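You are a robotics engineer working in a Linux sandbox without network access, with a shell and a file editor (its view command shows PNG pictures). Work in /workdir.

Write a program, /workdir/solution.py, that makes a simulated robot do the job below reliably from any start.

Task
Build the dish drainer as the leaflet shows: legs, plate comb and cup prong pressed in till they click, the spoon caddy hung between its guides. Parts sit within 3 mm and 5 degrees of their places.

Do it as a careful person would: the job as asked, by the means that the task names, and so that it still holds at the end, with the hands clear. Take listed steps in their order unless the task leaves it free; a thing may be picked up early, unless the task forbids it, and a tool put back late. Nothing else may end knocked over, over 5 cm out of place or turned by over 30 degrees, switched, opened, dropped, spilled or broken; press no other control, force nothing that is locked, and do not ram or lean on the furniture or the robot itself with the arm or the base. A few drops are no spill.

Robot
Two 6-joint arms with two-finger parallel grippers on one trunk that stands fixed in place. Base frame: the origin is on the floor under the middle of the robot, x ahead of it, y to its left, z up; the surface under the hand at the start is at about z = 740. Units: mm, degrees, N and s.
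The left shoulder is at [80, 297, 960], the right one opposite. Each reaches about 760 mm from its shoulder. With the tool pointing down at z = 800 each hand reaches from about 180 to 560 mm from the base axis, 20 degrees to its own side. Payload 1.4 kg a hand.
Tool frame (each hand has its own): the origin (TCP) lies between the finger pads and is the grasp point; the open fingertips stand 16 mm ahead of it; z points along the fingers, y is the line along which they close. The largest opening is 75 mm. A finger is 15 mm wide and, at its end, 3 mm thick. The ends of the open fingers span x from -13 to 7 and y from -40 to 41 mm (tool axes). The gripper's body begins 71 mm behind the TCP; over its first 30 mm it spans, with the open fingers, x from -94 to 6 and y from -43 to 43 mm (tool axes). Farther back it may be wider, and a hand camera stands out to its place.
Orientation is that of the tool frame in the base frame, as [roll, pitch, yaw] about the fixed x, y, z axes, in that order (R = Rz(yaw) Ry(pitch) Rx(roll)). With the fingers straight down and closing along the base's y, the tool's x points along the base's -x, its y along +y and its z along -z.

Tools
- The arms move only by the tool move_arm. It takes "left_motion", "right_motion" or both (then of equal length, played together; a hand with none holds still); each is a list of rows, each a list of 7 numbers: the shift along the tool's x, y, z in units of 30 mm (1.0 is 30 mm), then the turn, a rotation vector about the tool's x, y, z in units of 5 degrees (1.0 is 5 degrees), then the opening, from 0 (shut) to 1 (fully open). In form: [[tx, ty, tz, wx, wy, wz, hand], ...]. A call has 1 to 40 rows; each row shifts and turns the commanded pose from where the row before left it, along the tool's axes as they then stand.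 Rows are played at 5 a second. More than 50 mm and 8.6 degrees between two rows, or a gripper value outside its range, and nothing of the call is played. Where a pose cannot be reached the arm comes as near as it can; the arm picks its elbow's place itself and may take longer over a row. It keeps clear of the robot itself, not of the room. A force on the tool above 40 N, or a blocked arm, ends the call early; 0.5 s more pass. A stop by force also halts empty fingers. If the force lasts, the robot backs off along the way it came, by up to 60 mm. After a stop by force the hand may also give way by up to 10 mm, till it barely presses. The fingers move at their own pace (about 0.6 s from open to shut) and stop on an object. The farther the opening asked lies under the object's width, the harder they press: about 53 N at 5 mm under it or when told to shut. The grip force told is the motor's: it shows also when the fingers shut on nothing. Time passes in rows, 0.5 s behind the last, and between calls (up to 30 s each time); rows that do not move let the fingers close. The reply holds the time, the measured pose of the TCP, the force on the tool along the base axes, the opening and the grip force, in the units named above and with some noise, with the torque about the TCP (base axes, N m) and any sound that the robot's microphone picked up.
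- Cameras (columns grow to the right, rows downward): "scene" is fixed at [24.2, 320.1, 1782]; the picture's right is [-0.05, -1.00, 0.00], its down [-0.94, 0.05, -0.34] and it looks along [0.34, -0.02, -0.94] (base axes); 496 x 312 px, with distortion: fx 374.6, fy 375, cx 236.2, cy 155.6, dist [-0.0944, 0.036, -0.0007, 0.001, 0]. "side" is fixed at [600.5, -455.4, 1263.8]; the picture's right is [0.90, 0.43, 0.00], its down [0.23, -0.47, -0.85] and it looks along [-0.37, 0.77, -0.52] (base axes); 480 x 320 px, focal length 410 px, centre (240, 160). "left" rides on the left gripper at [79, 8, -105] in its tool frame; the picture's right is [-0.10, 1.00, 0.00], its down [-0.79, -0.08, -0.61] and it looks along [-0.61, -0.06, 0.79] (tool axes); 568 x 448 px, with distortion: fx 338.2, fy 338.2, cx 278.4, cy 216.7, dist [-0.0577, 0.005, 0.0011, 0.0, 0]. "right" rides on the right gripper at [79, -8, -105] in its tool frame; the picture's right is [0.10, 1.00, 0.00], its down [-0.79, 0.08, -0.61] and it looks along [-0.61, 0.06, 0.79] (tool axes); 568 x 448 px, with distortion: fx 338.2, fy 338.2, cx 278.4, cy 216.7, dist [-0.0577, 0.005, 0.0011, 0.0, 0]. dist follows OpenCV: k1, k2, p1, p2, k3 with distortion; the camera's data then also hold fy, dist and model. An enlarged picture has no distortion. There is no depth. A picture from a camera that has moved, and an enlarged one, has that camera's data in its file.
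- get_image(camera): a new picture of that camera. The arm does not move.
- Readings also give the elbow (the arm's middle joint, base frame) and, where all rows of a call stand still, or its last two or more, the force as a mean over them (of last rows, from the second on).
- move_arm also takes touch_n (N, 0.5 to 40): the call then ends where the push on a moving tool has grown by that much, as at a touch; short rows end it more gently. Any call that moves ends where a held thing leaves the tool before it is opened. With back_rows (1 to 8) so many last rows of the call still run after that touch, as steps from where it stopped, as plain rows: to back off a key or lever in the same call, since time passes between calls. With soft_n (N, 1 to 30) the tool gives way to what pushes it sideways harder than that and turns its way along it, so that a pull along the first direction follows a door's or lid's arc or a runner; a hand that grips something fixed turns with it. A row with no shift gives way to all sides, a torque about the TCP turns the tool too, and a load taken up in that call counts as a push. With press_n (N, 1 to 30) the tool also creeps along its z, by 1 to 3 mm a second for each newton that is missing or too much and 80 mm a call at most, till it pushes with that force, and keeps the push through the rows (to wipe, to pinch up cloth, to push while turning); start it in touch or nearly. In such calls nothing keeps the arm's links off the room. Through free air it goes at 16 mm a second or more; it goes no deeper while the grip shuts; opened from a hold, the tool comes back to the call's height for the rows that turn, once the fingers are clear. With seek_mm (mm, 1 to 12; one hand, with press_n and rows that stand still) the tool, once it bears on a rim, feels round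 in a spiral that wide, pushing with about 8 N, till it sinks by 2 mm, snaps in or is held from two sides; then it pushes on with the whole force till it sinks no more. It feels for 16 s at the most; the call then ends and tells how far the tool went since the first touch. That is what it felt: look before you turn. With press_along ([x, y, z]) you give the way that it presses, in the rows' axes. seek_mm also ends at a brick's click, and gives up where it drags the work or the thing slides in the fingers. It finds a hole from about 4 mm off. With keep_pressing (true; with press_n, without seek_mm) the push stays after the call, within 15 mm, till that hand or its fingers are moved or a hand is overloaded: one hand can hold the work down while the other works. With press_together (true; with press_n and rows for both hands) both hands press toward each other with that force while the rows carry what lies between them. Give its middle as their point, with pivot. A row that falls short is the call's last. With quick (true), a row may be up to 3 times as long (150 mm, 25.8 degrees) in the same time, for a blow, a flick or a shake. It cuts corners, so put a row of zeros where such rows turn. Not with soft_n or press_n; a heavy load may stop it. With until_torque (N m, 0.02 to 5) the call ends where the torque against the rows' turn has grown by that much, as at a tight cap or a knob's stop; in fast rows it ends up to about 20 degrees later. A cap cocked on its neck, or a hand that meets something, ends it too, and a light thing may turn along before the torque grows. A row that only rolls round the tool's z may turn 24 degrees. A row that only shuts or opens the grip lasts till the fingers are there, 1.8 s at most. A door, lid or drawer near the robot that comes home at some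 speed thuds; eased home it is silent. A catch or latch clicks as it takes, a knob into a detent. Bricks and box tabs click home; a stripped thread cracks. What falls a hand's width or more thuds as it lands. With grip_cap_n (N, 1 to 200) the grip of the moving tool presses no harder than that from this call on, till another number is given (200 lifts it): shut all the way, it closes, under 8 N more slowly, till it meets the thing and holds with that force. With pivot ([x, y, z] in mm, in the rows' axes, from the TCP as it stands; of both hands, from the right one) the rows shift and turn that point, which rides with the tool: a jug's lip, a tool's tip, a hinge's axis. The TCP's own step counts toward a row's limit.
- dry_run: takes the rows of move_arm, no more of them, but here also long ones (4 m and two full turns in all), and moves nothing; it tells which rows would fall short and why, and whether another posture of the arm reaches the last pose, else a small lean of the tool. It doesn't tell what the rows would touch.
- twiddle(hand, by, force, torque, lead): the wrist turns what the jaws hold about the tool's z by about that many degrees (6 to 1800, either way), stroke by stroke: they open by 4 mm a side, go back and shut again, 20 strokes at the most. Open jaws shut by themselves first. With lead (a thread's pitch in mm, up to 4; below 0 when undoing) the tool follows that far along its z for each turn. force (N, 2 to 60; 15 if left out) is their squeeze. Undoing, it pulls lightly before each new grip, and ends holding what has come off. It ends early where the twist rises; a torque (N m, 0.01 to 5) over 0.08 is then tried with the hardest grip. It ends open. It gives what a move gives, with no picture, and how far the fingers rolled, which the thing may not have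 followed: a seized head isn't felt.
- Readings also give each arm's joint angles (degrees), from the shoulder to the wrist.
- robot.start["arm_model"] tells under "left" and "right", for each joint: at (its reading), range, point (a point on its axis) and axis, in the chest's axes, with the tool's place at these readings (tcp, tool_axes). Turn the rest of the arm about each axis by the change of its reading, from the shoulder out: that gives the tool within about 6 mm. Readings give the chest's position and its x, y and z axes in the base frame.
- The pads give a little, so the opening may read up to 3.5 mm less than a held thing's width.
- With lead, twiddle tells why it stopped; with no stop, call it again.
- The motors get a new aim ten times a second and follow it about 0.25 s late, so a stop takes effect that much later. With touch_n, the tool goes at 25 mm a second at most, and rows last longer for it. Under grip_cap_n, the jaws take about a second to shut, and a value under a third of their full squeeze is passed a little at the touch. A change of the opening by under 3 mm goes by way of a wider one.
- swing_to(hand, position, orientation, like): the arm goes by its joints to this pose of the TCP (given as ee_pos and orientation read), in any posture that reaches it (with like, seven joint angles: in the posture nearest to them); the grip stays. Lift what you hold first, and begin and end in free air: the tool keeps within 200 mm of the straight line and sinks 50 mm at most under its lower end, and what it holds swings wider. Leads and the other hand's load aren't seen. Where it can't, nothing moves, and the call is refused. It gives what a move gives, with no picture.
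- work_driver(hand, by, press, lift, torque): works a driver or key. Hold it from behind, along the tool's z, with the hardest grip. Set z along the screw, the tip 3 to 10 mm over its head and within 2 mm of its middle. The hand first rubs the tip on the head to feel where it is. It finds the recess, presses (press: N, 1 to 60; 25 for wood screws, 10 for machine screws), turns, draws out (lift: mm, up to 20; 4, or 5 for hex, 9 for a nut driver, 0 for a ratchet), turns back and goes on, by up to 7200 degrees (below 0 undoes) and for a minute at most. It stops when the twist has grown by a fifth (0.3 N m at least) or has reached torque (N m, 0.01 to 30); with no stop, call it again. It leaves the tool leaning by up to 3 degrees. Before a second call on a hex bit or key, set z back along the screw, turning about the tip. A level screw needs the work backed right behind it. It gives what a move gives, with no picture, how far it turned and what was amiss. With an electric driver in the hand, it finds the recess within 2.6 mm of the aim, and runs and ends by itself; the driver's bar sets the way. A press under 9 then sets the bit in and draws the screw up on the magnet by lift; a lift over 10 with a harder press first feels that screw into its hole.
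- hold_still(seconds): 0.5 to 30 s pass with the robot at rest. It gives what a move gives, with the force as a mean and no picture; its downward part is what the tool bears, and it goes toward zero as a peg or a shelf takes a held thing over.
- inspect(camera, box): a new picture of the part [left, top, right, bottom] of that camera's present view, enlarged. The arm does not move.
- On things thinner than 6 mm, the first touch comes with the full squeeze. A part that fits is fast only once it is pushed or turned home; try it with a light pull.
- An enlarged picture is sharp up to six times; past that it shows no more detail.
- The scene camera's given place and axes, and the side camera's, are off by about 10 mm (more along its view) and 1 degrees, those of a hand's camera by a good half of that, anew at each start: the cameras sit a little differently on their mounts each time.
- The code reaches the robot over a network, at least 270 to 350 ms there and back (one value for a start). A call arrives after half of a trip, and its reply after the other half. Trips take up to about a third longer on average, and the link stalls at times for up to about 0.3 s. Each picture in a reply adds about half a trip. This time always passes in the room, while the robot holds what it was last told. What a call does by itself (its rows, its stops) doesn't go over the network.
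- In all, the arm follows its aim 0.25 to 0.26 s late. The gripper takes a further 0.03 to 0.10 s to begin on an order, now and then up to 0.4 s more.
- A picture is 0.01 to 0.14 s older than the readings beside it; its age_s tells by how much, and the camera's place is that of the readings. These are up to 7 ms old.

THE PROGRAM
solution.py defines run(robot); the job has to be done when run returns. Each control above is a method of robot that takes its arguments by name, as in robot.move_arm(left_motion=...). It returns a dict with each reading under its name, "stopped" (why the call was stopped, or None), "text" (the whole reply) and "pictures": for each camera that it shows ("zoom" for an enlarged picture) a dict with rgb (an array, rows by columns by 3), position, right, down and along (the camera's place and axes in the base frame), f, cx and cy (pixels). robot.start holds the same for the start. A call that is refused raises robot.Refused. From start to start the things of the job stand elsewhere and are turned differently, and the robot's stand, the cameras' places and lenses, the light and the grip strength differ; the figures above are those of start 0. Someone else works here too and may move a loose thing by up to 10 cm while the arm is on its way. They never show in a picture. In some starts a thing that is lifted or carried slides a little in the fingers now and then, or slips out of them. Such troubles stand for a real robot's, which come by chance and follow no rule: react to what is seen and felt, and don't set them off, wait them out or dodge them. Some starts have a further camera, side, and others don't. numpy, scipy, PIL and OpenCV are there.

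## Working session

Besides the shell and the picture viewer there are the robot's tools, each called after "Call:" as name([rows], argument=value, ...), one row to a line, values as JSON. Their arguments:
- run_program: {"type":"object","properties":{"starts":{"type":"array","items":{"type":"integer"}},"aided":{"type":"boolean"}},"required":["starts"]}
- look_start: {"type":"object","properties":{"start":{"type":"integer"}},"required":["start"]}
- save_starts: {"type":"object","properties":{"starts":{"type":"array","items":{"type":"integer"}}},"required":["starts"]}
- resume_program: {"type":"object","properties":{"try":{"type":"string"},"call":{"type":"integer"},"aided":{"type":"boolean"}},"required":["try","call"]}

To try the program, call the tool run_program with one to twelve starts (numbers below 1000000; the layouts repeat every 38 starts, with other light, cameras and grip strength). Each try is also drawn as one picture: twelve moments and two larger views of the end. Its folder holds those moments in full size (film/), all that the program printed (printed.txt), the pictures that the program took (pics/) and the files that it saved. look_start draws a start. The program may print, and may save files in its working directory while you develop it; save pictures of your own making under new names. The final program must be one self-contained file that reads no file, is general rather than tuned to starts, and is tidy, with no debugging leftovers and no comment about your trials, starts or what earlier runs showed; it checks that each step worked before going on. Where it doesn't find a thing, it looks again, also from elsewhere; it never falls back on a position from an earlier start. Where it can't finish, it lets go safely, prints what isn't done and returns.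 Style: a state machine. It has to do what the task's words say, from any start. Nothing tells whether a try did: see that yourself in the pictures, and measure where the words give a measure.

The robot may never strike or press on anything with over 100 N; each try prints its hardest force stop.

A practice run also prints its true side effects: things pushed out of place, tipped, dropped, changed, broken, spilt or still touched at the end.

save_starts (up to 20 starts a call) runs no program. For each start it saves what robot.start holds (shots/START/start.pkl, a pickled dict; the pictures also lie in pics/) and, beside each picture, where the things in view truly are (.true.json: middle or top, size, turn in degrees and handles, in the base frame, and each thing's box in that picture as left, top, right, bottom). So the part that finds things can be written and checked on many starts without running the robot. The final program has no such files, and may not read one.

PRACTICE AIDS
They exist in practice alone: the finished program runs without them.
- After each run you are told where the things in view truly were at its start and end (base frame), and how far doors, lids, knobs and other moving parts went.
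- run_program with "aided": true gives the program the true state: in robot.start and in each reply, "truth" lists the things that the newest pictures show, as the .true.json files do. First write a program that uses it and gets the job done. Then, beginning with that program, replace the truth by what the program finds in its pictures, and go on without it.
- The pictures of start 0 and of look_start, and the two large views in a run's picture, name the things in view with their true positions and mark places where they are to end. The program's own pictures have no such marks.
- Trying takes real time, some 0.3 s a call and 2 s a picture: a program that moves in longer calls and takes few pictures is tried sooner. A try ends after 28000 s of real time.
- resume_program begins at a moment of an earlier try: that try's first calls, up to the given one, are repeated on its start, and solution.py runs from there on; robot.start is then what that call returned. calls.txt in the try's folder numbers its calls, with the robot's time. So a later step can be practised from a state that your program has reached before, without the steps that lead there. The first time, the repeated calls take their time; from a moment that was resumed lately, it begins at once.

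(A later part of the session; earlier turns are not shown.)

```bash
cd /workdir; cat src/j_job.py
```

```text
# -------------------------------------------------------------------------------------------------------- the job

class Job:
    """The state machine. Each state is a method that returns the next state.

    In all:          survey -> search -> calibrate -> examine -> choose -> ... -> survey -> ... -> choose -> finish
    To fit a part:   choose -> approach -> grip -> carry -> seat [-> press [-> pull]] -> release -> choose
    To hand it on:   choose -> approach -> grip -> carry -> set_down -> release -> choose
    After a Setback: recover [-> lay_down -> recover] -> survey -> search -> examine -> choose
    """

    MOST_ATTEMPTS = 12      # with one part
    MOST_LOWERINGS = 7      # in one attempt
    PRESS_FORCES = (4, 8, 12, 15, 18, 21, 23)

    def __init__(self, robot):
        self.scene, self.troubles = Scene(robot), (Setback, robot.Refused)
        self.finder, self.planner = Finder(self.scene), Planner(self.scene)
        self.overview = self.part = self.plan = self.arm = None
        self.calibrated = self.surveyed = False
        self.attempts, self.bad_looks = Counter(), 0

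    def run(self):
        state = self.survey
        while state is not None and self.attempts[self.part] < self.MOST_ATTEMPTS + 8:
            try:
                state = state()
            except self.troubles as trouble:
                print(f'{state.__name__}: {trouble}')
                self.attempts[self.part] += 1
                if state in (self.approach, self.grip, self.carry, self.set_down, self.seat, self.pull):
                    self.part.failed_carries.append(self.plan)
                state = self.recover if self.attempts[self.part] < self.MOST_ATTEMPTS + 4 else self.finish
        left = [part.name for part in self.scene.parts if not part.fitted]
        print('Not fitted: ' + ', '.join(left) if left else 'The dish drainer is built.')

    # ---- states

    def survey(self):
        """With the hands out of the way, checks on the things that are known and finds the others."""
        scene = self.scene
        for arm in scene.arms[::-1]:
            self.park(arm)
        self.overview = self.overview or scene.view(scene.overhead)
        for thing in scene.loose():
            if not thing.found or scene.check(thing)[thing] is False:
                thing.fitted &= thing is scene.basket
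                self.finder.find(scene.overhead, thing)
        self.surveyed = True
        return self.search

    def search(self):
        """Looks with the hands' cameras for what wasn't found from overhead."""
        scene = self.scene
        for arm in scene.arms[::-1]:
            for x, y, heading in SEARCH_VIEWS[arm.hand]:
                if scene.missing() and not arm.held and self.face(arm, (x, y, TABLE), heading, 420):
                    scene.observe_all(arm.camera, scene.view(arm.camera))
                    for thing in scene.missing():
                        self.finder.find(arm.camera, thing)
        if scene.missing():
            scene.basket.fitted &= scene.basket.found
            self.attempts[self.part] += 2
            raise Setback('not found: ' + ', '.join(thing.name for thing in scene.missing()))
        return self.examine if self.calibrated else self.calibrate

    def calibrate(self):
        """Each hand looks at its own fingers and at the things from several sides, which tells its arm's errors."""
        scene = self.scene
        left, right = scene.arms
        for arm, tour in ((right, (scene.tray, scene.tray, scene.tray, scene.pan)),
                          (left, (scene.basket, scene.pan, scene.pan, scene.tray))):
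            for thing, heading, opening in zip(tour, (0, 50, -50, 0), (20, 75, 45, 45)):
                arm.opening = opening
                if self.face(arm, thing.centre(), heading, 340):
                    view = scene.view(arm.camera)
                    scene.see_fingers(arm, view)
                    scene.observe_all(arm.camera, view)
        self.planner.map_table(scene.overhead, self.overview)
        self.calibrated = True
        return self.examine

    def examine(self):
        """Looks from several sides at a newly found part that might lie another way round."""
        scene = self.scene
        for part in (part for part in scene.parts if part.ambiguous):
            arm, votes = min(scene.arms, key=lambda arm: (bool(arm.held), norm(part.centre() - arm_base(arm.hand)))), 0
            arm.opening = 75
            for heading in (-50, 50, 0):
                if self.face(arm, part.centre(), heading, 300):
                    scene.observe_all(arm.camera, scene.view(arm.camera), part)
                    votes += self.finder.rate_lookalikes(arm.camera, part)
            part.turn_over(LOOKALIKES[part.name][np.argmax(votes)])
            scene.observe(arm.camera, scene.view(arm.camera, part.centre(), part.shape.radius + 15), part)
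        return self.choose

    def choose(self):
        """Takes the leaflet's next step; with none left, it has everything looked over once more."""
        scene = self.scene
        scene.join_stand()
        for part in (scene.basket, scene.caddy):
            part.fitted = any(scene.sits_at(part, *goal) for goal in scene.goals(part))
        held = [arm.held for arm in scene.arms if arm.held]
        todo = held or [part for part in scene.parts if not part.fitted]
        if not todo:
            return self.finish if self.surveyed else self.survey
        self.part = min([part for part in todo if part.kind is todo[0].kind],
                        key=lambda part: (tilt_of(part.pose()) > 45, norm(part.centre() - arm_base('left'))))
        if self.giving_up():
            return self.finish
        self.surveyed = False
        self.replan()
        return self.carry if held else self.approach

    def approach(self):
        """Brings the open fingers round the part, looking on the way that it is still there."""
        arm, part, grasp = self.arm, self.part, self.plan.grasp

        def goal(height=0.0):
            return shift(z=height) @ part.pose() @ grasp.pose

        arm.opening = grasp.opening
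        planned = part.centre()
        self.go(arm, goal(HOVER))
        for height in (45, 12, None):
            if self.look().get(part) is False or norm(part.centre() - planned) > 15:
                raise Setback(f'the {part.name} is not where it was')
            if height:
                arm.line_to(goal(height))
        if not arm.lower(goal(), [(0, 0, 0)], 1.2) and abs(arm.miss(goal(), (0, 0, 0))[2]) > 4:
            raise Setback(f'the fingers do not get down to the {part.name}')
        return self.grip

    def grip(self):
        """Shuts the fingers and lifts the part, unless it stands in its seat already and only needs pressing."""
        arm, part = self.arm, self.part
        arm.set_opening(0, 6)
        if not max(self.plan.grasp.width - 5, 0.8) < arm.width < self.plan.grasp.width + 4:
            raise Setback(f'the fingers shut to {arm.width} mm on the {part.name}')
        if part.parent:
            part.parent.jostle()
        part.ride_on(arm, 1.5, 0.4, 2, 2)
        if part is self.scene.caddy:    # from so near its turn hardly shows, but the pads set it square
            part.feel(arm, inv(self.plan.grasp.pose), (30, 30, 30, 30, 30, 0.25))
        arm.held, arm.sounds, self.bad_looks = part, '', 0
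        if self.plan.final and self.fitting().clicks and norm(arm.miss(self.tool_at(0), self.feet())).max() < 7:
            return self.press
        arm.rise(HOVER)
        self.check_hold()
        return self.carry

    def carry(self):
        """Takes the part over its place, which is chosen anew for the way it really sits in the hand."""
        intended = self.plan
        self.replan()
        if intended.final and not self.plan.final:
            self.part.failed_carries.append(intended)
        if self.part is self.scene.basket and self.plan.support:    # the last clear view of the legs from overhead
            self.plan.support.unsettle(self.plan.support.spread(2, 0, 0, 0.6))
            self.check_place()
        self.go(self.arm, self.tool_at(HOVER, -12 * self.fitting().wall))
        self.check_place()
        into_seat = any(support is self.plan.support and norm(seat[:3, 3] - self.plan.seat[:3, 3]) < 1
                        for support, seat in self.scene.free_seats(self.part))
        return self.seat if into_seat else self.set_down

    def set_down(self):
        """Puts the part down where one of the hands can take it on."""
        arm = self.arm
        arm.line_to(self.tool_at(16))
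        self.check_hold()
        arm.lower(self.tool_at(4), self.feet(), 2.5)
        arm.lower(self.tool_at(-6), self.feet())
        if self.height() > 6:
            raise Setback(f'the {self.part.name} does not come down')
        return self.release

    def seat(self):
        """Lowers the part into its seat by sight. Where it comes to bear beside that, it is lifted and tried again."""
        arm, fitting, misses = self.arm, self.fitting(), []
        top, wall, tip = fitting.gates[0], fitting.wall, 2.5 * norm(fitting.wall)
        arm.line_to(self.tool_at(top + 32, -12 * wall, tip))
        self.check_place()
        while len(misses) < self.MOST_LOWERINGS:
            aim = likeliest_aim(misses, wall, apply(inv(self.place()), arm_base(arm.hand))[:2])
            arm.line_to(self.tool_at(top + 16, -8 * wall, tip))
            self.check_place()
            arm.lower(self.tool_at(top + 8, aim - 2 * wall, tip), self.feet(), 1.5)
            self.look_closely()
            arm.lower(self.tool_at(top + 1.5, aim + 1.5 * wall, tip), self.feet(), 0.6 + norm(wall))
            for gate in fitting.gates[1:]:
                if self.height() > top + 5 or not arm.lower(self.tool_at(top - 4), self.feet()):
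                    break
                self.look_closely()
                arm.lower(self.tool_at(gate + 1.5, aim + wall * self.beside(arm.pose())), self.feet(), 0.6)
            else:
                arm.lower(self.tool_at(-4), self.feet())
            misses.append(self.beside(arm.touchdown))
            self.plan.support.jostle()
            self.check_hold()
            if self.clicked() or self.height() < fitting.entered:
                return self.press if fitting.clicks and self.plan.final else self.release
            arm.line_to(self.tool_at(top + 26, -4 * wall))
        raise Setback(f'the {self.part.name} does not go in')

    def press(self):
        """Presses harder and harder till the part has clicked and is home."""
        arm, part, plan = self.arm, self.part, self.plan
        part.feel(plan.support, plan.seat, (0.5, 0.5, 30, 30, 30, 30))
        for force in self.PRESS_FORCES:
            with suppress(*self.troubles):      # far out, the arm gives up a high force as soon as it has reached it
                arm.push(self.tool_at(0), part.pose()[:3, 3], force)
            if self.clicked():
                arm.push(self.tool_at(0), part.pose()[:3, 3], 8)
                part.feel(plan.support, plan.seat, (0.3, 0.3, 0.5, 1, 1, 30))
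                return self.release
        return self.pull

    def pull(self):
        """With no click heard, a light pull tells: a part that is fast stays down or takes its support along."""
        arm, part, scene, support = self.arm, self.part, self.scene, self.plan.support
        arm.push(self.tool_at(0), part.centre(), 0)
        self.check_hold()
        for _ in range(8):
            if self.height() < 5:
                arm.nudge((0, 0, 2.5, 0, 0, 0), part.centre())
        fit = scene.fit(arm.camera, scene.view(arm.camera), support, support.spread(2, 3, 2, 1))
        if fit is None or (inv(arm.camera.pose() @ fit.pose @ self.plan.seat) @ part.pose())[2, 3] > 2:
            raise Setback(f'the {part.name} does not click')
        arm.lower(self.tool_at(-4), self.feet())
        return self.release

    def release(self):
        """Eases off, lets go, and looks that the part stays as it should."""
        arm, part, plan = self.arm, self.part, self.plan
        fast = self.fitting().clicks and (plan.final or self.clicked())
        arm.push(arm.pose(), part.centre(), 1)
        self.let_go(arm)
        part.ride_on(plan.support, 1.5, 2, 2, 1.5)
        on_pins = fast or plan.final and part is self.scene.basket
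        part.feel(plan.support, plan.seat, np.full(6, 0.3) if on_pins else (30, 30, 1, 1, 1, 30))
        part.fitted = fast
        self.attempts[part] += 1
        if plan.support:
            plan.support.jostle()
        arm.rise(HOVER)
        if self.look().get(part) is False:
            raise Setback(f'the {part.name} did not stay where it was put')
        return self.choose

    def recover(self):
        """Gets the hands clear, keeping what they hold well; the survey then shows how things stand."""
        if self.holding() and self.clicked():
            return self.release
        if self.holding() and self.slipped_out():
            self.forget_part()
        for arm in self.scene.arms:
            if not arm.held and arm.opening < 1:
                self.let_go(arm)
            if arm.pose()[2, 3] < TABLE + 200:
                arm.rise(HOVER)
        if self.holding() and self.bad_looks >= 2:
            return self.lay_down
        return self.finish if self.giving_up() else self.survey

    def lay_down(self):
        """Puts a part that is given up, or that sits in the hand in no known way, on a free spot by touch."""
        arm, part = self.arm, self.part
        spots = self.planner.spots(part, part.kind.rests[:1])
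        with suppress(*self.troubles):
            self.replan([spot for spot in spots if spot[0]] or spots)     # within a rim, nothing rolls away
            self.go(arm, self.tool_at(HOVER))
        while arm.lower(shift(z=-40) @ arm.pose(), [(0, 0, 0)]):
            pass
        self.let_go(arm)
        self.forget_part()
        return self.recover

    def finish(self):
        """Takes the hands away, empty."""
        if self.holding():
            return self.lay_down
        for arm in self.scene.arms:
            self.park(arm)
        return None

    # ---- what the states share

    def giving_up(self):
        return self.attempts[self.part] >= self.MOST_ATTEMPTS or self.attempts[None] >= 3

    def holding(self):
        return any(arm.held for arm in self.scene.arms)

    def replan(self, goals=None):
        """Plans the next carry toward one of the goals, which are the part's free places unless given."""
        part, scene = self.part, self.scene
        if goals is None:
            goals = [place for place in scene.free_seats(part) if place[0] is not scene.tray]
            if part.name == 'leg':
                goals = sorted(goals, key=lambda goal: norm(pose_on(*goal)[:3, 3] - arm_base('right')))[-1:]
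        plan = goals and self.planner.next_carry(part, goals)
        if not plan:
            raise Setback(f'no way to take the {part.name} to its place')
        self.plan, self.arm = plan, plan.arm

    def fitting(self):
        return FITTINGS[self.part.name]

    def place(self):
        return pose_on(self.plan.support, self.plan.seat)

    def tool_at(self, height, offset=(0, 0), tip=0.0):
        """The tool's pose that has the held part this high over its place, its foot tipped away from the wall."""
        pivot = shift(*np.mean(self.fitting().feet, axis=0))
        return shift(z=height) @ self.place() @ shift(*offset) @ pivot @ rot(0, -tip) @ inv(self.part.local @ pivot)

    def feet(self):
        return apply(self.part.local, self.fitting().feet)

    def height(self):
        return -self.arm.miss(self.tool_at(0), self.feet())[:, 2].min()

    def beside(self, tool):
        """How far the held part is beside its place with the tool at this pose, in that place's axes."""
        return (apply(inv(self.place()) @ tool, self.feet()) - self.fitting().feet).mean(0)[:2]

    def clicked(self):
        return 'snap' in self.arm.sounds or 'click' in self.arm.sounds

    def slipped_out(self):
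        return self.arm.width < max(self.plan.grasp.width - 6, 0.8)

    def forget_part(self):
        self.part.ride_on(None, 0, 0, 0, 0)
        self.part.found, self.part.dropped, self.arm.held = False, True, None

    def look(self, *close_up):
        """Looks with the working hand's camera; tells for each thing whether it was seen."""
        return self.scene.observe_all(self.arm.camera, self.scene.view(self.arm.camera, *close_up), self.part)

    def look_closely(self):
        if self.part is self.scene.basket:
            self.check_place()
        else:
            feet = apply(self.place(), self.fitting().feet)
            self.look(feet.mean(0) + (0, 0, 20), self.part.shape.radius)

    def check_hold(self):
        """Sees how the part sits in the hand, and against what lies under it."""
        if self.slipped_out():
            raise Setback(f'the {self.part.name} has slipped out')
        seen = self.look()
        self.bad_looks = self.bad_looks + 1 if seen.get(self.part) is False else 0
        if self.bad_looks:
            raise Setback(f'the {self.part.name} is not in the hand as it should be')
        return seen

    def check_place(self):
        """Also sees that the support is still there. The basket hides it from the hand, but not from overhead."""
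        seen, support = self.check_hold(), self.plan.support
        if self.part is self.scene.basket and support:
            seen = self.scene.check(self.part, support, around=apply(self.place(), self.part.shape.centre))
        if seen.get(support) is False:
            raise Setback(f'the {support.name} is not where it was')

    def let_go(self, arm):
        arm.set_opening(min(arm.width + 12, 75))
        arm.held = None

    def go(self, arm, pose):
        for other in self.scene.arms:
            if other is not arm:
                self.park(other)
        arm.travel(self.planner.route(arm, arm.joints_near(pose)))

    def park(self, arm):
        """Turns the arm to its own side; with a load, only as far as there is table under that."""
        side = SIDE[arm.hand]
        joints = solve_joints(arm.hand, pointing_down(95, 520 * side, 980, 80 * side, 10))
        if arm.held:
            turned = [np.r_[yaw, arm.joints[1:]] for yaw in np.linspace(45 * side, arm.joints[0], 12)]
            safe = [one for one in turned if self.planner.over_table(tool_pose(arm.hand, one)[:3, 3])]
            joints = safe[0] if safe else arm.joints
        if abs(joints - arm.joints).max() > 5:
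            arm.travel(self.planner.route(arm, joints))

    def face(self, arm, point, heading, distance):
        """Brings the hand's camera to look at the point from a safe height. False if the arm can't."""
        dx, dy, _ = point - arm_base(arm.hand)
        cloud = self.planner.cloud()
        for lean in range(0, 60, 5):
            tool = pointing_down(0, 0, 0, np.degrees(np.arctan2(dy, dx)) + heading, lean)
            tool = shift(*point - apply(tool @ arm.camera.local, (0, -distance / 4, distance))) @ tool
            joints = arm.joints_for(tool)
            if (np.isfinite(strain(joints)) and clearance(gripper_body(75), tool, cloud) > 35
                    and trunk_gap(arm.hand, joints, 75) > 10):
                self.go(arm, tool)
                return True
        return False


# Where each hand looks for a missing thing: x, y and the turn of the hand.
SEARCH_VIEWS = {'right': [(480, -200, 0), (420, 0, 0), (550, -300, 40), (350, -200, -30), (620, -100, -30)],
                'left': [(480, 550, 0), (480, 250, 0), (420, 0, 0), (400, 680, -30), (620, 400, 30), (330, 300, 0)]}


def likeliest_aim(misses, wall, to_arm):
    """Where, beside its seat as seen, a part is likeliest to go in, given where it didn't. A wall settles one axis.
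    Sight is least sure along the arm, and a sinking hand tends to drift away from that."""
    free, (c, s) = 1 - abs(wall), to_arm / norm(to_arm)
    aims = np.mgrid[-6:6.1:0.2, -6:6.1:0.2].T.reshape(-1, 2) * free
    odds = np.exp(-np.hypot((aims @ (c, s) - 0.7) / 1.3, aims @ (-s, c) / 0.8))
    for miss in misses:
        odds *= 1 - 0.8 * np.exp(-(norm(aims - miss * free) / 1.8) ** 4)
    return aims[odds.argmax()]


def run(robot):
    Job(robot).run()
```

```bash
cd /workdir; cat src/d_parts.py src/e_belief.py
```

```text
# ---------------------------------------------------------------------------------------------- the kit, the hands
# A part's frame is at the middle of its foot, z up.

QUADRANTS = ((1, 1), (-1, 1), (-1, -1), (1, -1))
POSTS = [(115 * a, 70 * b) for a, b in QUADRANTS]
SOCKETS = [shift(x, y, 8) for x, y in POSTS]                            # a leg's places on the pan
HOLDERS = [shift(30 * a - 50, 30 * b - 50, 6) for a, b in QUADRANTS]    # a leg's places on the tray
BASKET_SEAT = shift(z=72)                                               # on the pan
BASKET_PLACES = {'comb': shift(-50, 0, 5), 'prong': shift(75, 0, 5), 'caddy': shift(60, -115.5, -14.5)}

# How a part goes in. gates: the heights over its seat at which it must be in line. entered: the height under which
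# it has gone in. feet: the points that must meet. wall: the side on which it slides down along a wall.
Fitting = namedtuple('Fitting', 'gates entered feet clicks wall', defaults=(False, np.zeros(2)))
FITTINGS = {'leg': Fitting([14], 9, [(0, 0, 0)], True),
            'basket': Fitting([13], 4, [(x, y, 0) for x, y in POSTS]),
            'comb': Fitting([9], 6, [(-33, 0, 0), (33, 0, 0)], True),
            'prong': Fitting([9], 7.2, [(0, 0, 0)], True),
            'caddy': Fitting([18, 6], 3.5, [(-20, 28, 60), (20, 28, 60)], False, np.array([0.0, 1.0]))}


def pan_shape():
    return Shape([rounded(142.5, 97.5, 15.5, 0, 18, rounded(139.8, 94.8, 13.5, 4, 18))]
                 + [tube(12.1, 6.3, 4, 22, x, y) for x, y in POSTS], 4)


def stand_shape():
    """The pan with its four legs."""
    legs = [Solid(apply(socket, solid.corners)) for socket in SOCKETS for solid in kind('leg').shape.solids[:2]]
    return Shape(kind('pan').shape.solids + legs, 4)


def tray_shape():
    return Shape([rounded(135, 135, 17, 0, 10.6, rounded(132.4, 132.4, 15, 4, 10.6))]
                 + [lathe([(10.2, 4), (10.2, 20)], *holder[:2, 3]) for holder in HOLDERS], 5)


def basket_shape():
    solids = [box(-135, 135, -90, 90, *z, box(-131.5, 131.5, -86.5, 86.5, *z)) for z in ((45.8, 58), (0, 10.2))]
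    solids.append(box(-131.5, 131.5, -26, 26, 0, 4.8))
    for k in (-1, 1):
        solids += [box(x - 5.6, x + 5.6, k * 90, k * 86.5, 10.2, 45.8) for x in np.linspace(-128.6, 128.6, 14)]
        solids += [box(k * 135, k * 131.5, y - 5.6, y + 5.6, 10.2, 45.8) for y in np.linspace(-80, 80, 9)]
    solids += [box(x - 5.3, x + 5.3, -86.5, 86.5, 0, 4.5) for x in range(-95, 96, 19)]
    solids += [tube(17, 5.6, 0, 12, x, y) for x, y in POSTS]
    solids += [lathe([(4, 4.8), (4, 11.5), (2.9, 14)], x, sides=12) for x in (-83, -17, 75)]
    solids += [box(x - 2.7, x + 2.7, -90, -86.5, 58, 64) for x in (36, 84)]
    return Shape(solids, 7)


def leg_shape():
    return Shape([lathe(profile, sides=40) for profile in (
        [(9.55, 14), (9.55, 64)], [(5, 64), (5, 74.3), (3.1, 77)], [(5, 0), (6, 2), (6, 14)])], 2.5)


def comb_shape():
    fin = [(19.9, 4.6)] + [(7.9 + 12 * np.cos(a), 43 + 12 * np.sin(a)) for a in np.linspace(0, np.pi / 2, 6)]
    return Shape([box(0, k * 60, -22, 22, 0, 4.6, lathe([(4.5, 0), (4.5, 4.6)], k * 33)) for k in (-1, 1)]
                 + [Solid([(x + a * 1.9, b * y, z) for y, z in fin for a, b in QUADRANTS])
                    for x in range(-44, 45, 22)], 3)


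def prong_shape():
    return Shape([lathe(profile, sides=40) for profile in (
        [(16, 0), (16, 11)], [(9.5, 11), (9.3, 45), (7, 82), (4, 87)])], 2.5)


def caddy_shape():
    return Shape([rounded(27.8, 24.8, 6.4, 0, 75, rounded(25.1, 22.3, 4.6, 3, 75)),
                  box(-20, 20, 23, 33, 72.5, 75), box(-20, 20, 30, 33, 54.4, 72.5)], 3)


def leaflet_shape():
    shape = Shape([Solid([(x, y, z) for x in (-210, 210) for y, z in ((-96, 0), (-94, 0), (94, 265), (96, 265))])], 8)
    shape.cloud = np.vstack([np.linspace((x, -95, 0), (x, 95, 265), 30) for x in range(-210, 211, 15)])
    return shape


Grasp = namedtuple('Grasp', 'pose width opening cost')   # the tool's pose in the part's frame
LEANS = (0, 10, 18, 25, 30, 35, 40, 45, 50, 55, 60)


def grasps_at(x, y, z, headings, width, opening, cost=0.0):
    return [Grasp(pointing_down(x, y, z, heading, lean), width, opening,
                  cost + ((lean - 12) / 20) ** 2 + (lean / 42) ** 6) for heading in headings for lean in LEANS]


def tip_grasps(heights, headings, width, opening, back=0):
    """Grasps from all round for a part that lies, with the TCP held back from the part's axis."""
    return [Grasp(pointing_down(0, 0, z, heading, lean) @ shift(z=-back), width, opening, 4)
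            for z in heights for heading in headings for lean in range(-180, 180, 10)]


def basket_grasps():
    """Pinches of the top rail; the nearer to the basket's middle, the less it tips."""
    places = [(x, k * 88.2, 0) for x in (0, -30, 30, -60, 60, -90) for k in (-1, 1) if (x, k) != (30, -1)]
    places += [(k * 133.2, y, 90) for y in (0, -40, 40) for k in (-1, 1)]
    return [grasp for x, y, heading in places for grasp in
            grasps_at(x, y, 49, (heading, heading + 180), 3.5, 30, abs(y if heading else x) / 25 + heading / 45)]


def caddy_grasps():
    grasps = grasps_at(0, -4, 65, (90, -90), 55, 75)
    for heading in (90, -90):
        grasps += sum((grasps_at(k * 26.4, -heading / 20, 67, (heading,), 2.5, 22, 1) for k in (-1, 1)), [])
    return grasps + grasps_at(-5, -23.5, 67, (0,), 2.5, 22, 1.5) + grasps_at(5, -23.5, 67, (180,), 2.5, 22, 1.5)


# turns: those that leave the part the same. rests: the ways it can stand or lie, upright first.
# rescues: further grasps, for when the usual ones won't do.
Kind = namedtuple('Kind', 'name shape colour turns rests grasps rescues')

# Where the edges hardly tell how a thing is turned: the number of such turns, and the marks that do tell.
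MARKS = {'basket': (2, 'teal', [(36, -88, 61), (84, -88, 61)]),
         'tray': (4, 'white', [holder[:3, 3] + (0, 0, 50) for holder in HOLDERS])}

# The turns after which a part looks much the same from afar.
LOOKALIKES = {'leg': [np.eye(4), shift(z=78) @ rot(1, 180)],
              'caddy': [flip @ rot(2, 90 * k) for flip in (np.eye(4), shift(z=75) @ rot(1, 180)) for k in range(4)]}


@lru_cache(None)
def kind(name):
    build, colour, symmetry, grasps, lying, rescues = {
        'pan': (pan_shape, 'grey', 2, [], [], []),
        'tray': (tray_shape, 'yellow', 1, [], [], []),
        'leaflet': (leaflet_shape, 'white', 1, [], [], []),
        'basket': (basket_shape, 'white', 1, basket_grasps(), [], []),
        'leg': (leg_shape, 'white', 24, grasps_at(0, 0, 46, (0,), 19, 42),
                [rot(0, 90)], tip_grasps((22, 36, 50), (0,), 19, 26, 8)),
        'prong': (prong_shape, 'teal', 24, grasps_at(0, 0, 38, (0,), 19, 46) + grasps_at(0, 0, 54, (0,), 19, 46, 1),
                  [rot(0, 97)], tip_grasps((28, 44, 60), (0,), 19, 32, 6)),
        'comb': (comb_shape, 'teal', 2, grasps_at(0, 0, 47, (90,), 4, 15) + grasps_at(0, 0, 36, (0,), 40, 64),
                 [rot(0, 93), rot(0, 180)], tip_grasps((40,), (90,), 4, 15) + tip_grasps((8, 30), (0,), 42, 60)),
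        'caddy': (caddy_shape, 'teal', 1, caddy_grasps(),
                  [rot(0, 90), rot(0, -82), rot(1, 90), rot(1, -90), rot(0, 180)],
                  tip_grasps((20, 50), (90, -90), 55, 72) + tip_grasps((25,), (0, 180), 50, 72)),
    }[name]
    turns = np.array([rot(2, 360 * k / symmetry) for k in range(symmetry)])
    shape = build()
    rescues = [grasp for grasp in rescues
               if gripper_body(grasp.width + 2).outside_by(apply(inv(grasp.pose), shape.cloud)).min() > 0]
    return Kind(name, shape, colour, turns, [np.eye(4)] + lying, grasps, rescues)


def resting(shape, rest, x, y, floor, yaw):
    """The pose of a shape that rests on a floor with its centre over (x, y)."""
    turned = rot(2, yaw) @ rest
    return shift(*(x, y) - apply(turned, shape.centre)[:2], floor - apply(turned, shape.corners)[:, 2].min()) @ turned


def yaws_of(kind_, rest, step):
    """The turns about the vertical that make a difference to a thing that rests this way."""
    if kind_.name == 'leaflet':
        return np.arange(-135, -44, step)       # it faces its reader
    return np.arange(0, 360 / (len(kind_.turns) if abs(rest[2, 2]) > 0.99 else 1), step)


# Sections through a finger, from its tip: z, front x, back x, inner y, outer y.
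FINGER = ((15.0, 4.4, -2.9, 0.1, 1.9), (14.8, 6.85, -6.4, 0.1, 2.1), (-9.8, 7.2, -26.4, 0.45, 6.2),
          (-18.7, 7.8, -34.5, 1.2, 8.3), (-36.7, 7.9, -49.3, 2, 16))
FINGER_ROOM = ((16, 7, -7, 0, 3), (-20, 8, -36, 0, 10), (-38, 8, -58, 0, 20), (-57, 8, -94, 0, 33))


def finger_solids(sections, width):
    return [Solid([(x, k * (width / 2 + y), z) for z, *spans in pair for x in spans[:2] for y in spans[2:]])
            for k in (-1, 1) for pair in zip(sections, sections[1:])]


@lru_cache(None)
def gripper_body(width, with_camera=True):
    """All that rides on the wrist: the fingers, their racks, the motor, and the camera on its rod."""
    rack = max(width / 2 + 33, 80 - width / 2)
    solids = finger_solids(FINGER_ROOM, width) + [box(-94, 6, -rack, rack, -72, -57), box(-94, 6, -43, 43, -100, -71),
                                                  lathe([(34, -100), (34, -200)], -44, sides=8)]
    return Body(solids + with_camera * [box(-10, 80, -12, 12, -140, -105), box(74, 102, -22, 22, -134, -102)])


LINK_BODIES = {1: Body([box(-35, 35, -42, 42, -35, 300)]),
               2: Body([box(-35, 90, -36, 36, -35, 95), box(90, 278, -34, 34, 27, 93)]),
               3: Body([box(-33, 112, -35, 35, -35, 90)])}

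# What the robot keeps its hands from: its base plate and the arms' feet.
TRUNK = Body([box(-60, 176, -440, 440, 843, 862)]
             + [lathe([(60, 862), (60, 1030)], *arm_base(hand)[:2]) for hand in SIDE])
# ---------------------------------------------------------------------------------------------- what is known where

class Belief:
    """A Kalman filter over the errors of all frames."""

    def __init__(self):
        self.frames, self.cov = [], np.zeros((0, 0))

    def add(self, frame, sigmas):
        self.frames.append(frame)
        self.cov = block_diag(self.cov, np.diag(np.square(sigmas)))
        return slice(len(self.cov) - len(sigmas), len(self.cov))

    def sensitivity(self, frame, seen_from):
        """How the errors move one frame against another, in the first one's axes."""
        slope = np.zeros((6, len(self.cov)))
        for sign, link in ((1, frame), (-1, seen_from)):
            while link is not None:
                slope[:, link.slot] += sign * link.twists()
                link = link.parent
        return adjoint(inv(frame.pose())) @ slope

    def learn(self, slope, cov, move, information):
        """Takes in a fit that went by this move from a guess with this covariance."""
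        shared = self.cov @ slope.T
        errors = shared @ np.linalg.solve(cov, move)
        self.cov -= shared @ np.linalg.solve(np.eye(len(cov)) + information @ cov, information) @ shared.T
        self.cov = (self.cov + self.cov.T) / 2
        for frame in self.frames:
            frame.correct(errors[frame.slot])

    def restate(self, slot, slope, fresh):
        """Makes some errors a linear function of all, plus fresh uncertainty."""
        shared = slope @ self.cov
        own = shared @ slope.T + fresh
        self.cov[slot], self.cov[:, slot] = shared, shared.T
        self.cov[slot, slot] = own


class Frame:
    """An uncertain pose that rides on a parent frame (None: the room)."""

    def __init__(self, belief, parent, local, sigmas):
        self.belief, self.parent, self.local = belief, parent, local
        self.slot = belief.add(self, sigmas)

    def pose(self):
        return pose_on(self.parent, self.local)

    def twists(self):
        return adjoint(self.pose())

    def correct(self, move):
        self.local = self.local @ from_move(move)


class Camera(Frame):
    def __init__(self, belief, name, picture, arm=None):
        view = View(picture)
        self.name, self.lens = name, view
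        self.moment, self.views = None, []
        if arm is None:
            super().__init__(belief, None, view.told, (10, 10, 15, 1, 1, 1))
        else:
            super().__init__(belief, arm, inv(arm.read_pose) @ view.told, (4, 4, 10, 0.4, 0.4, 0.4))


class Thing(Frame):
    def __init__(self, belief, name):
        super().__init__(belief, None, np.eye(4), np.zeros(6))
        self.name, self.kind, self.shape = name, kind(name), kind(name).shape
        self.found = self.fitted = self.ambiguous = self.dropped = False
        self.failed_carries = []
        self.looks = 0      # how often the hand's camera has seen it sit the same way in that hand

    def centre(self):
        return apply(self.pose(), self.shape.centre)

    def covers(self, points):
        """Whether the points are within the thing's outline, seen from above."""
        return self.found & (abs(apply(inv(self.pose()), points)[..., :2]) < self.shape.high[:2]).all(-1)

    def spread(self, sideways, up, tilt, turn):
        """A covariance in the thing's own axes, from uncertainties about its centre in the room's."""
        slope = adjoint(inv(self.pose()) @ shift(*self.centre())) * (sideways, sideways, up, tilt, tilt, turn)
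        if len(self.kind.turns) > 2:
            slope[5] = 0
        return slope @ slope.T

    def holder(self):
        return None if isinstance(self.parent, Thing) else self.parent

    def unsettle(self, cov):
        """Allows for the thing, and what it is fitted to, having moved."""
        self.looks = 0
        if self.fitted:
            self.parent.unsettle(adjoint(self.local) @ cov @ adjoint(self.local).T)
        else:
            self.belief.cov[self.slot, self.slot] += cov

    def jostle(self):
        self.unsettle(self.spread(0.7, 0, 0, 0.3))

    def put(self, parent, local, *sigmas):
        """Forgets where the thing was; what it is fitted to comes along."""
        self.found = True
        if self.fitted:
            self.parent.put(parent, local @ inv(self.local), *sigmas)
        else:
            self.parent, self.local, self.looks = parent, local, 0
            self.belief.restate(self.slot, np.zeros((6, len(self.belief.cov))), self.spread(*sigmas))

    def ride_on(self, parent, *sigmas):
        """Hands the thing to another parent, where it is."""
        self.belief.restate(self.slot, self.belief.sensitivity(self, parent), self.spread(*sigmas))
        self.looks = 0
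        self.parent, self.local = parent, self.pose() if parent is None else inv(parent.pose()) @ self.pose()

    def turn_over(self, turn):
        """Takes the thing to lie another way round."""
        slope = adjoint(inv(turn)) @ np.eye(len(self.belief.cov))[self.slot]
        self.local, self.ambiguous = self.local @ turn, False
        self.belief.restate(self.slot, slope, self.spread(2, 2, 3, 3))

    def feel(self, support, seat, sigmas):
        """Takes in that touch puts the thing at this pose on the support, as far as the sigmas say."""
        slope = self.belief.sensitivity(self, support)
        cov = slope @ self.belief.cov @ slope.T + 1e-4 * np.eye(6)
        gap = to_move(inv(self.pose()) @ pose_on(support, seat))
        noise = np.diag(np.square(sigmas))
        self.belief.learn(slope, cov, cov @ np.linalg.solve(cov + noise, gap), np.linalg.inv(noise))


def pose_on(support, seat):
    return seat if support is None else support.pose() @ seat
```

```bash
cd /workdir; cat src/g_scene.py; cat dev/ce.py; cat dev/dbg.py
```

```text
# -------------------------------------------------------------------------------------------------------- looking

class Scene:
    """The arms, cameras and things, and the looking that keeps them up to date."""

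    FIT_NOISE = np.diag(np.square([0.15, 0.15, 0.25, 0.08, 0.08, 0.05]))
    SURE, SEEN, GONE = 0.55, 0.36, 0.3      # scores of a fit

    def __init__(self, robot):
        self.robot, self.belief = robot, Belief()
        self.arms = [Arm(self.belief, robot, hand) for hand in SIDE]
        pictures = {name: robot.start['pictures'].get(name) or self.picture(name) for name in ('scene', *SIDE)}
        for arm in self.arms:
            arm.camera = Camera(self.belief, arm.hand, pictures[arm.hand], arm)
        self.overhead = Camera(self.belief, 'scene', pictures['scene'])
        self.things = [Thing(self.belief, name) for name in
                       ('tray', 'leaflet', 'basket', 'pan', 'comb', 'caddy', 'prong', 'leg', 'leg', 'leg', 'leg')]
        self.tray, self.leaflet, self.basket, self.pan, self.comb, self.caddy, self.prong, *self.legs = self.things
        self.large, self.inserts = self.things[:4], [self.comb, self.prong, self.caddy]
        self.parts = self.legs + [self.basket] + self.inserts       # in the leaflet's order

    def goals(self, part):
        """The places (support, seat) where a part belongs."""
        if part.name == 'leg':
            return [(self.pan, socket) for socket in SOCKETS]
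        if part is self.basket and all(leg.fitted for leg in self.legs):
            return [(self.pan, BASKET_SEAT @ turn) for turn in self.pan.kind.turns]
        return [(self.basket, BASKET_PLACES[part.name])] if part.name in BASKET_PLACES and self.basket.fitted else []

    def join_stand(self):
        """Once all legs are in, the pan and they are seen as one thing."""
        if all(leg.fitted and leg in self.things for leg in self.legs):
            self.things, self.pan.shape = self.large + [self.comb, self.caddy, self.prong], stand_shape()

    def free_seats(self, part):
        """The places made for a part, those on the tray too, that no other part is in."""
        seats = [(self.tray, holder) for holder in HOLDERS if part.name == 'leg'] + self.goals(part)
        others = [thing.pose()[:3, 3] for thing in self.things
                  if thing.found and thing.kind is part.kind and thing is not part]
        return [(support, seat) for support, seat in seats
                if support.found and all(norm(pose_on(support, seat)[:3, 3] - other) > 15 for other in others)]

    def sits_at(self, part, support, seat):
        """Whether the part is within what the job allows of this place. The basket hides the pan, but height and
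        tilt tell: it comes down level only on the legs' pins."""
        middle = shift(*part.shape.centre)
        off = to_move(inv(pose_on(support, seat) @ middle) @ part.pose() @ middle)
        off /= (12, 12, 2.8, 1.5, 1.2, 4.5) if part is self.basket else (2.8, 2.8, 2.8, 4.5, 4.5, 4.5)
        return part.parent is support and norm(off.reshape(2, 3)).max() < 1

    def picture(self, name):
        return self.robot.get_image(camera=name)['pictures'][name]

    def view(self, camera, point=None, radius=0.0):
        """A picture, enlarged round the point if one is given. One taken since the arms last moved will do."""
        moment = max(arm.reply['time'] for arm in self.arms)
        if camera.moment != moment:
            camera.moment, camera.views = moment, []
        lens, corners = camera.lens, None
        suitable = [view for view in camera.views if view.f[0] < 1.05 * lens.f[0]]
        if point is not None:
            seen = apply(inv(camera.pose()), point)
            half = max(radius * lens.f[0] * norm(seen) / max(seen[2], 1) ** 2, lens.size[1] / 12)
            if lens.shows(seen) and half < lens.size[1] / 2.4:
                middle = np.clip(lens.project(seen), half, lens.size - half)
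                corners = np.r_[middle - half, middle + half].astype(int).tolist()
                suitable = [view for view in camera.views if view.f[0] > 0.35 * lens.f[0] * lens.size[1] / half
                            and view.shows(seen + 0.6 * radius * np.array([(1, 1, 0), (-1, -1, 0)])).all()]
        if not suitable:
            suitable = [View(self.robot.inspect(camera=camera.name, box=corners)['pictures']['zoom'] if corners
                             else self.picture(camera.name))]
            camera.views += suitable
        return suitable[-1]

    def blockers(self, camera, thing):
        """What may hide the thing. The basket's slats would be mistaken for its edges, so it hides all behind it."""
        basket = self.basket
        within = thing in self.inserts and (thing.holder() or thing.parent is basket or basket.covers(thing.centre()))
        bodies = [(Body([basket.shape.bounds]), basket.pose(), 1.5) if other is basket and not within else
                  (other.shape, other.pose(), -0.5 if other in self.large else 0.7)
                  for other in self.things if other.found and other is not thing]
        bodies += [(body, pose, 0.5) for arm in self.arms for body, pose in arm.bodies(camera)]
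        return [(body, inv(camera.pose()) @ pose, margin) for body, pose, margin in bodies]

    def doubt(self, camera, frame):
        """The covariance of a frame's pose as the camera sees it."""
        slope = self.belief.sensitivity(frame, camera)
        cov = slope @ self.belief.cov @ slope.T + self.FIT_NOISE
        if camera is self.overhead:     # from that far, depth and tilt hardly show
            sight = apply(inv(frame.pose()), camera.pose()[:3, 3]) / 150
            cov += block_diag(np.outer(sight, sight), 0.1 * (np.eye(3) - np.outer(sight, sight) / (sight @ sight)))
        return cov

    def fit(self, camera, view, thing, slack=0):
        return fit_shape(view, thing.shape, inv(camera.pose()) @ thing.pose(), self.doubt(camera, thing) + slack,
                         self.blockers(camera, thing))

    def accept(self, camera, frame, fit):
        move = to_move(inv(frame.pose()) @ camera.pose() @ fit.pose)
        self.belief.learn(self.belief.sensitivity(frame, camera), self.doubt(camera, frame), move, fit.information)

    def observe(self, camera, view, thing):
        """True if the picture shows the thing about where it should be, False if not, None if it can't tell.
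        The thing is taken to have shifted a little where that fits clearly better."""
        best, best_slack = self.fit(camera, view, thing), None
        if best is None:
            return None
        in_own_hand = thing.holder() is not None and thing.holder() is camera.parent
        seen, gone = self.SEEN - 0.05 * in_own_hand, self.GONE - 0.05 * in_own_hand     # that near, edges look soft
        if thing.holder():
            shifts = [(2, 2, 3, 0.5), (5, 6, 10, 1)] if in_own_hand else []
        elif thing in self.large:
            shifts = [(2, 0.2, 0.1, 1)] if best.amount > 60 else []
        else:
            shifts = [] if thing.fitted else [(2.5, 0.5, 1, 2)]
        for sigmas in shifts[:1 + (best.score < self.SURE)]:
            slack = thing.spread(*sigmas)
            fit = self.fit(camera, view, thing, slack)
            still_shown = min(1.1 * fit.amount / (best.amount + 1), 1)
            if fit.score * still_shown > max(best.score, seen) + 0.04 + luck(fit):
                best, best_slack = fit, slack
        if best.score < seen + luck(best):
            return False if best.score < min(seen - luck(best), gone) else None
        if best_slack is not None:
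            thing.unsettle(best_slack)
        thing.looks += in_own_hand
        if thing.looks <= 3 or not in_own_hand:
            self.accept(camera, thing, best)
        return True

    def observe_all(self, camera, view, target=None):
        """Observes all that a hand sees, a held thing first, then by how much shows of each. Small things other
        than the target are left out while they could be mistaken for each other."""
        gripper = gripper_body(round(camera.parent.width), False)

        def rank(thing):
            points = apply(inv(camera.pose()) @ thing.pose(), thing.shape.cloud[::7])
            hidden = gripper.hides(apply(camera.local, points), camera.local[:3, 3])
            return thing.holder() is not None, (view.shows(points) & ~hidden).mean() * thing.shape.radius

        return {thing: self.observe(camera, view, thing) for thing in sorted(self.things, key=rank, reverse=True)
                if thing.found and thing is not self.leaflet
                and (thing is target or thing in self.large or np.trace(self.doubt(camera, thing)[:3, :3]) < 150)}

    def check(self, *things, around=None):
        """Observes things in a picture from overhead that is enlarged round the first of them, or round a point."""
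        view = self.view(self.overhead, things[0].centre() if around is None else around, things[0].shape.radius + 25)
        return {thing: self.observe(self.overhead, view, thing) for thing in things}

    def loose(self):
        """The things that can get elsewhere by themselves; the basket stands for all that it is built up with."""
        return [thing for thing in self.things if not (
            thing.holder() or thing.fitted and FITTINGS[thing.name].clicks or thing is self.pan and self.basket.fitted)]

    def missing(self):
        return [thing for thing in self.things if not thing.found and thing is not self.leaflet]

    def see_fingers(self, arm, view):
        """Finds the fingers in a picture of the hand's own camera, which tells how that camera sits."""
        fingers = Shape(finger_solids(FINGER, arm.width), 1.5, outline_only=True)
        fit = fit_shape(view, fingers, inv(arm.camera.local), self.doubt(arm.camera, arm), ())
        if fit is not None and fit.score > self.SEEN:
            self.accept(arm.camera, arm, fit._replace(information=fit.information / 2))
"""ce.py RUNGLOB part: believed minus true of held part against basket, in the basket's axes, by grasp"""
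import re,glob,sys,pickle
from lib import *
np.set_printoptions(precision=1,suppress=True,linewidth=200,floatmode='fixed')
part=sys.argv[2];out=[]
arr=lambda s:np.array(s.split(),float)
for f in sorted(glob.glob('/workdir/runs/'+sys.argv[1]+'/log.txt')):
    if '_dplay' in open(f[:-7]+'solution.py').read(): continue
    st='';E=[];c=None
    for l in open(f):
        if 'STATE' in l: st=' '.join(l.split()[2:4])
        m=re.search(r'PLAN %s (\w+) \S+ lean (\S+) \[(.*?)\] w (\S+)'%part,l)
        if m and st.startswith('choose'): plan=m;E=[]
        elif m: now=m
        if st=='seat '+part:
            m=re.search(r'^\[(\d+)\] +see (?:left|right) (%s\*|basket) ok .*T \[(.*?)\]'%part,l)
            if m and m[2]!='basket': c=m
            elif m and c and c[1]==m[1]: E.append(arr(c[3])-arr(m[3]));call=int(m[1])
    if len(E)<3: continue
    r=pickle.load(open(f[:-7]+'rec.pkl','rb'))['log'][call-1][2];T={t['name'].split()[-1]:t for t in r['truth']};R=rot(2,T['basket']['yaw'])[:3,:3]
    v=(np.array(T[part]['centre'])-list(r['pictures'].values())[0]['position'])@R;v/=norm(v);e=np.mean(E[2:],0)@R
    out.append((plan[4],plan[3],float(plan[2]),f.split('/')[3][1:].replace('start',''),plan[1][0],'sight',v,'err',e,'along %.1f'%(e@v),'jump',arr(plan[3])-arr(now[3])))
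for o in sorted(out,key=lambda o:o[:4]): print(o[0],*o[2:])
# ---- development wrapper: records calls, draws fits
import pickle as _pk, os as _os, time as _time, traceback as _tb
np.set_printoptions(precision=1, suppress=True, linewidth=200)
def _pack(r):
    if not isinstance(r,dict) or not r.get('pictures'): return r
    return dict(r,pictures={k:dict(p,rgb=cv2.imencode('.png',p['rgb'])[1]) for k,p in r['pictures'].items()})
class Rec:
    def __init__(s, robot):
        s._r=robot; s.start=robot.start; s.Refused=robot.Refused; s.log=[]; s.truth=[]; s.t=0
    def __getattr__(s, name):
        f=getattr(s._r,name)
        def g(**k):
            if name=='dry_run':
                r=f(**k)
                if 'every row' not in r['text']: s.log.append((name,k,r));LOG('DRY',r['text'])
                return r
            if len(s.log)>1500: raise SystemError('too many calls')
            try: r=f(**k)
            except s.Refused as e: s.log.append((name,k,str(e))); LOG('REFUSED',name,e); raise
            s.log.append((name,k,_pack(r)));s.t=r.get('time',s.t)
            if 'pictures' not in r or not r['pictures']:
                x={a:b for a,b in r.items() if not a.startswith(('left','right','chest','stopped in','stops so')) and a not in('text','time','pictures','truth') and b}
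                if x: LOG('  EXTRA',x)
            else: s.truth=r.get('truth') or []
            return r
        return g
_REC=None; _LOG=[]; _OV={}; _SUM=[]; _J=[]
def LOG(*a): _LOG.append('[%d] '%len(_REC.log)+' '.join(str(round(x,2) if isinstance(x,float) else x) for x in a))
def _draw(S,camera,view,shape,pose,ok,bl,name):
    n=len(_REC.log)
    if _OV.get('v') is not view: _OV.update(v=view,im=cv2.resize(view.rgb,None,fx=2,fy=2,interpolation=cv2.INTER_CUBIC))
    im=_OV['im'];m=Match(view,shape,pose,bl)
    for q in ((m.pixels[m.weight>.1]+.5)*2-.5).round().astype(int): im[q[1]:q[1]+2,q[0]:q[0]+2]=(0,0,255) if ok else (255,0,0)
    cv2.imwrite('ov_%03d.jpg'%n,im[...,::-1],[1,88])
def _true(th):
    ts=[t for t in _REC.truth if t['name'].endswith(th.name)]
    return min(ts,key=lambda t:norm(t['centre']-th.centre())) if ts else None
def _terr(th):
    t=_true(th);return '' if t is None else apply(th.pose(),th.kind.shape.centre)-t['centre']
_obs=Scene.observe
def _observe(S,camera,view,thing,*a,**k):
    before=inv(camera.pose())@thing.pose();fits=[];f0=S.fit
    def fit(*a,**k):
        f=f0(*a,**k);fits.append(f);return f
    S.fit=fit
    try: r=_obs(S,camera,view,thing,*a,**k)
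    finally: del S.fit
    if fits[0] is not None:
        now=inv(camera.pose())@thing.pose()
        LOG('   see',camera.name,thing.name+'*'*isinstance(thing.parent,Arm),{True:'ok',False:'NO',None:'??'}[r],' '.join('%.2f/%d'%(f.score,f.amount) for f in fits if f),to_move(inv(before)@now),'T',_terr(thing))
        _draw(S,camera,view,thing.shape,now,r,S.blockers(camera,thing),thing.name)
    return r
Scene.observe=_observe
def _wrap(cls,name,pre=None,post=None):
    f=getattr(cls,name)
    def g(s,*a,**k):
        if pre: pre(s,*a,**k)
        r=f(s,*a,**k)
        if post: post(s,r,*a,**k)
        return r
    g.__name__=name;setattr(cls,name,g)
def _state(name):
    def pre(s):
        LOG('STATE',name,s.part and s.part.name,'t=%.0f'%_REC.t);_J[:]=[s]
        if name=='approach': _SUM.append(' %s:%s'%(s.part.name[:3],s.arm.hand[0]))
        if name in('set_down','recover'): _SUM.append({'set_down':'_','recover':'!'}[name])
        if name=='release': LOG('  height',s.height())
    _wrap(Job,name,pre)
for _n in 'survey search calibrate choose approach grip carry set_down seat press pull release recover finish examine lay_down'.split():
    if hasattr(Job,_n): _state(_n)
_wrap(Job,'replan',post=lambda s,r,*a:LOG('PLAN',s.part.name,s.arm.hand,s.plan.cost,'lean',180-tilt_of(s.plan.grasp.pose),s.plan.grasp.pose[:3,3],'w',s.plan.grasp.width,s.plan.final,pose_on(s.plan.support,s.plan.seat)[:3,3]))
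def _lowered(a,r,goal,points,tol=None):
    m=a.miss(goal,points);LOG('  lower',r,tol,'miss',m.mean(0),'max',norm(m[:,:2]).max(),'rot',to_move(goal@inv(a.pose()))[3:],'F',a.force,'h',_J[0].height() if a.held else '')
    if tol is None and a.held and _J[0].plan.final: _SUM.append('(%.0f)'%_J[0].height())
_wrap(Arm,'lower',post=_lowered)
_wrap(Arm,'nudge',pre=lambda a,m,p:setattr(a,'_p',a.pose()),post=lambda a,r,m,p:LOG('      nudge',m,'went',apply(a.pose()@inv(a._p),p)-p,'F',a.force))
_wrap(Arm,'push',post=lambda a,r,g,p,f:(LOG('  push',f,'miss',a.miss(g,(0,0,0)),'F',a.force,a.sounds),f>2 and 'snap' in a.sounds and _SUM[-1][0]!='*' and _SUM.append('*%d'%f)))
_wrap(Arm,'set_opening',post=lambda a,r,*x:LOG('  width',a.width,a.force))
_wrap(Finder,'rate',post=lambda s,r,c,v,th,g,f:r.worth>0 and LOG('   rate',c.name,th.name,r.worth))
_wrap(Finder,'find',post=lambda s,r,c,th:LOG('FIND',c.name,th.name,r,th.centre(),tilt_of(th.pose())))
_wrap(Finder,'rate_lookalikes',post=lambda s,r,c,th:LOG('LOOKALIKES',th.name,r))
_wrap(Scene,'sits_at',post=lambda S,r,p,su,se:p.parent is su and LOG('SITS',p.name,r,to_move(inv(pose_on(su,se)@shift(*p.shape.centre))@p.pose()@shift(*p.shape.centre))))
_wrap(Setback,'__init__',pre=lambda s,t:LOG('SETBACK',t))
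_run=run
def run(robot):
    global _REC
    _REC=Rec(robot);t=_time.time();c=_time.process_time()
    try: _run(_REC)
    except Exception: print(_tb.format_exc()[-900:]); LOG(_tb.format_exc())
    finally:
        open('log.txt','w').write('\n'.join(_LOG)+'\n')
        if not _os.environ.get('REPLAY'): _pk.dump(dict(start=robot.start,log=_REC.log),open('rec.pkl','wb'))
        print(''.join(_SUM),'| wall %.0f cpu %.0f'%(_time.time()-t,_time.process_time()-c))
```

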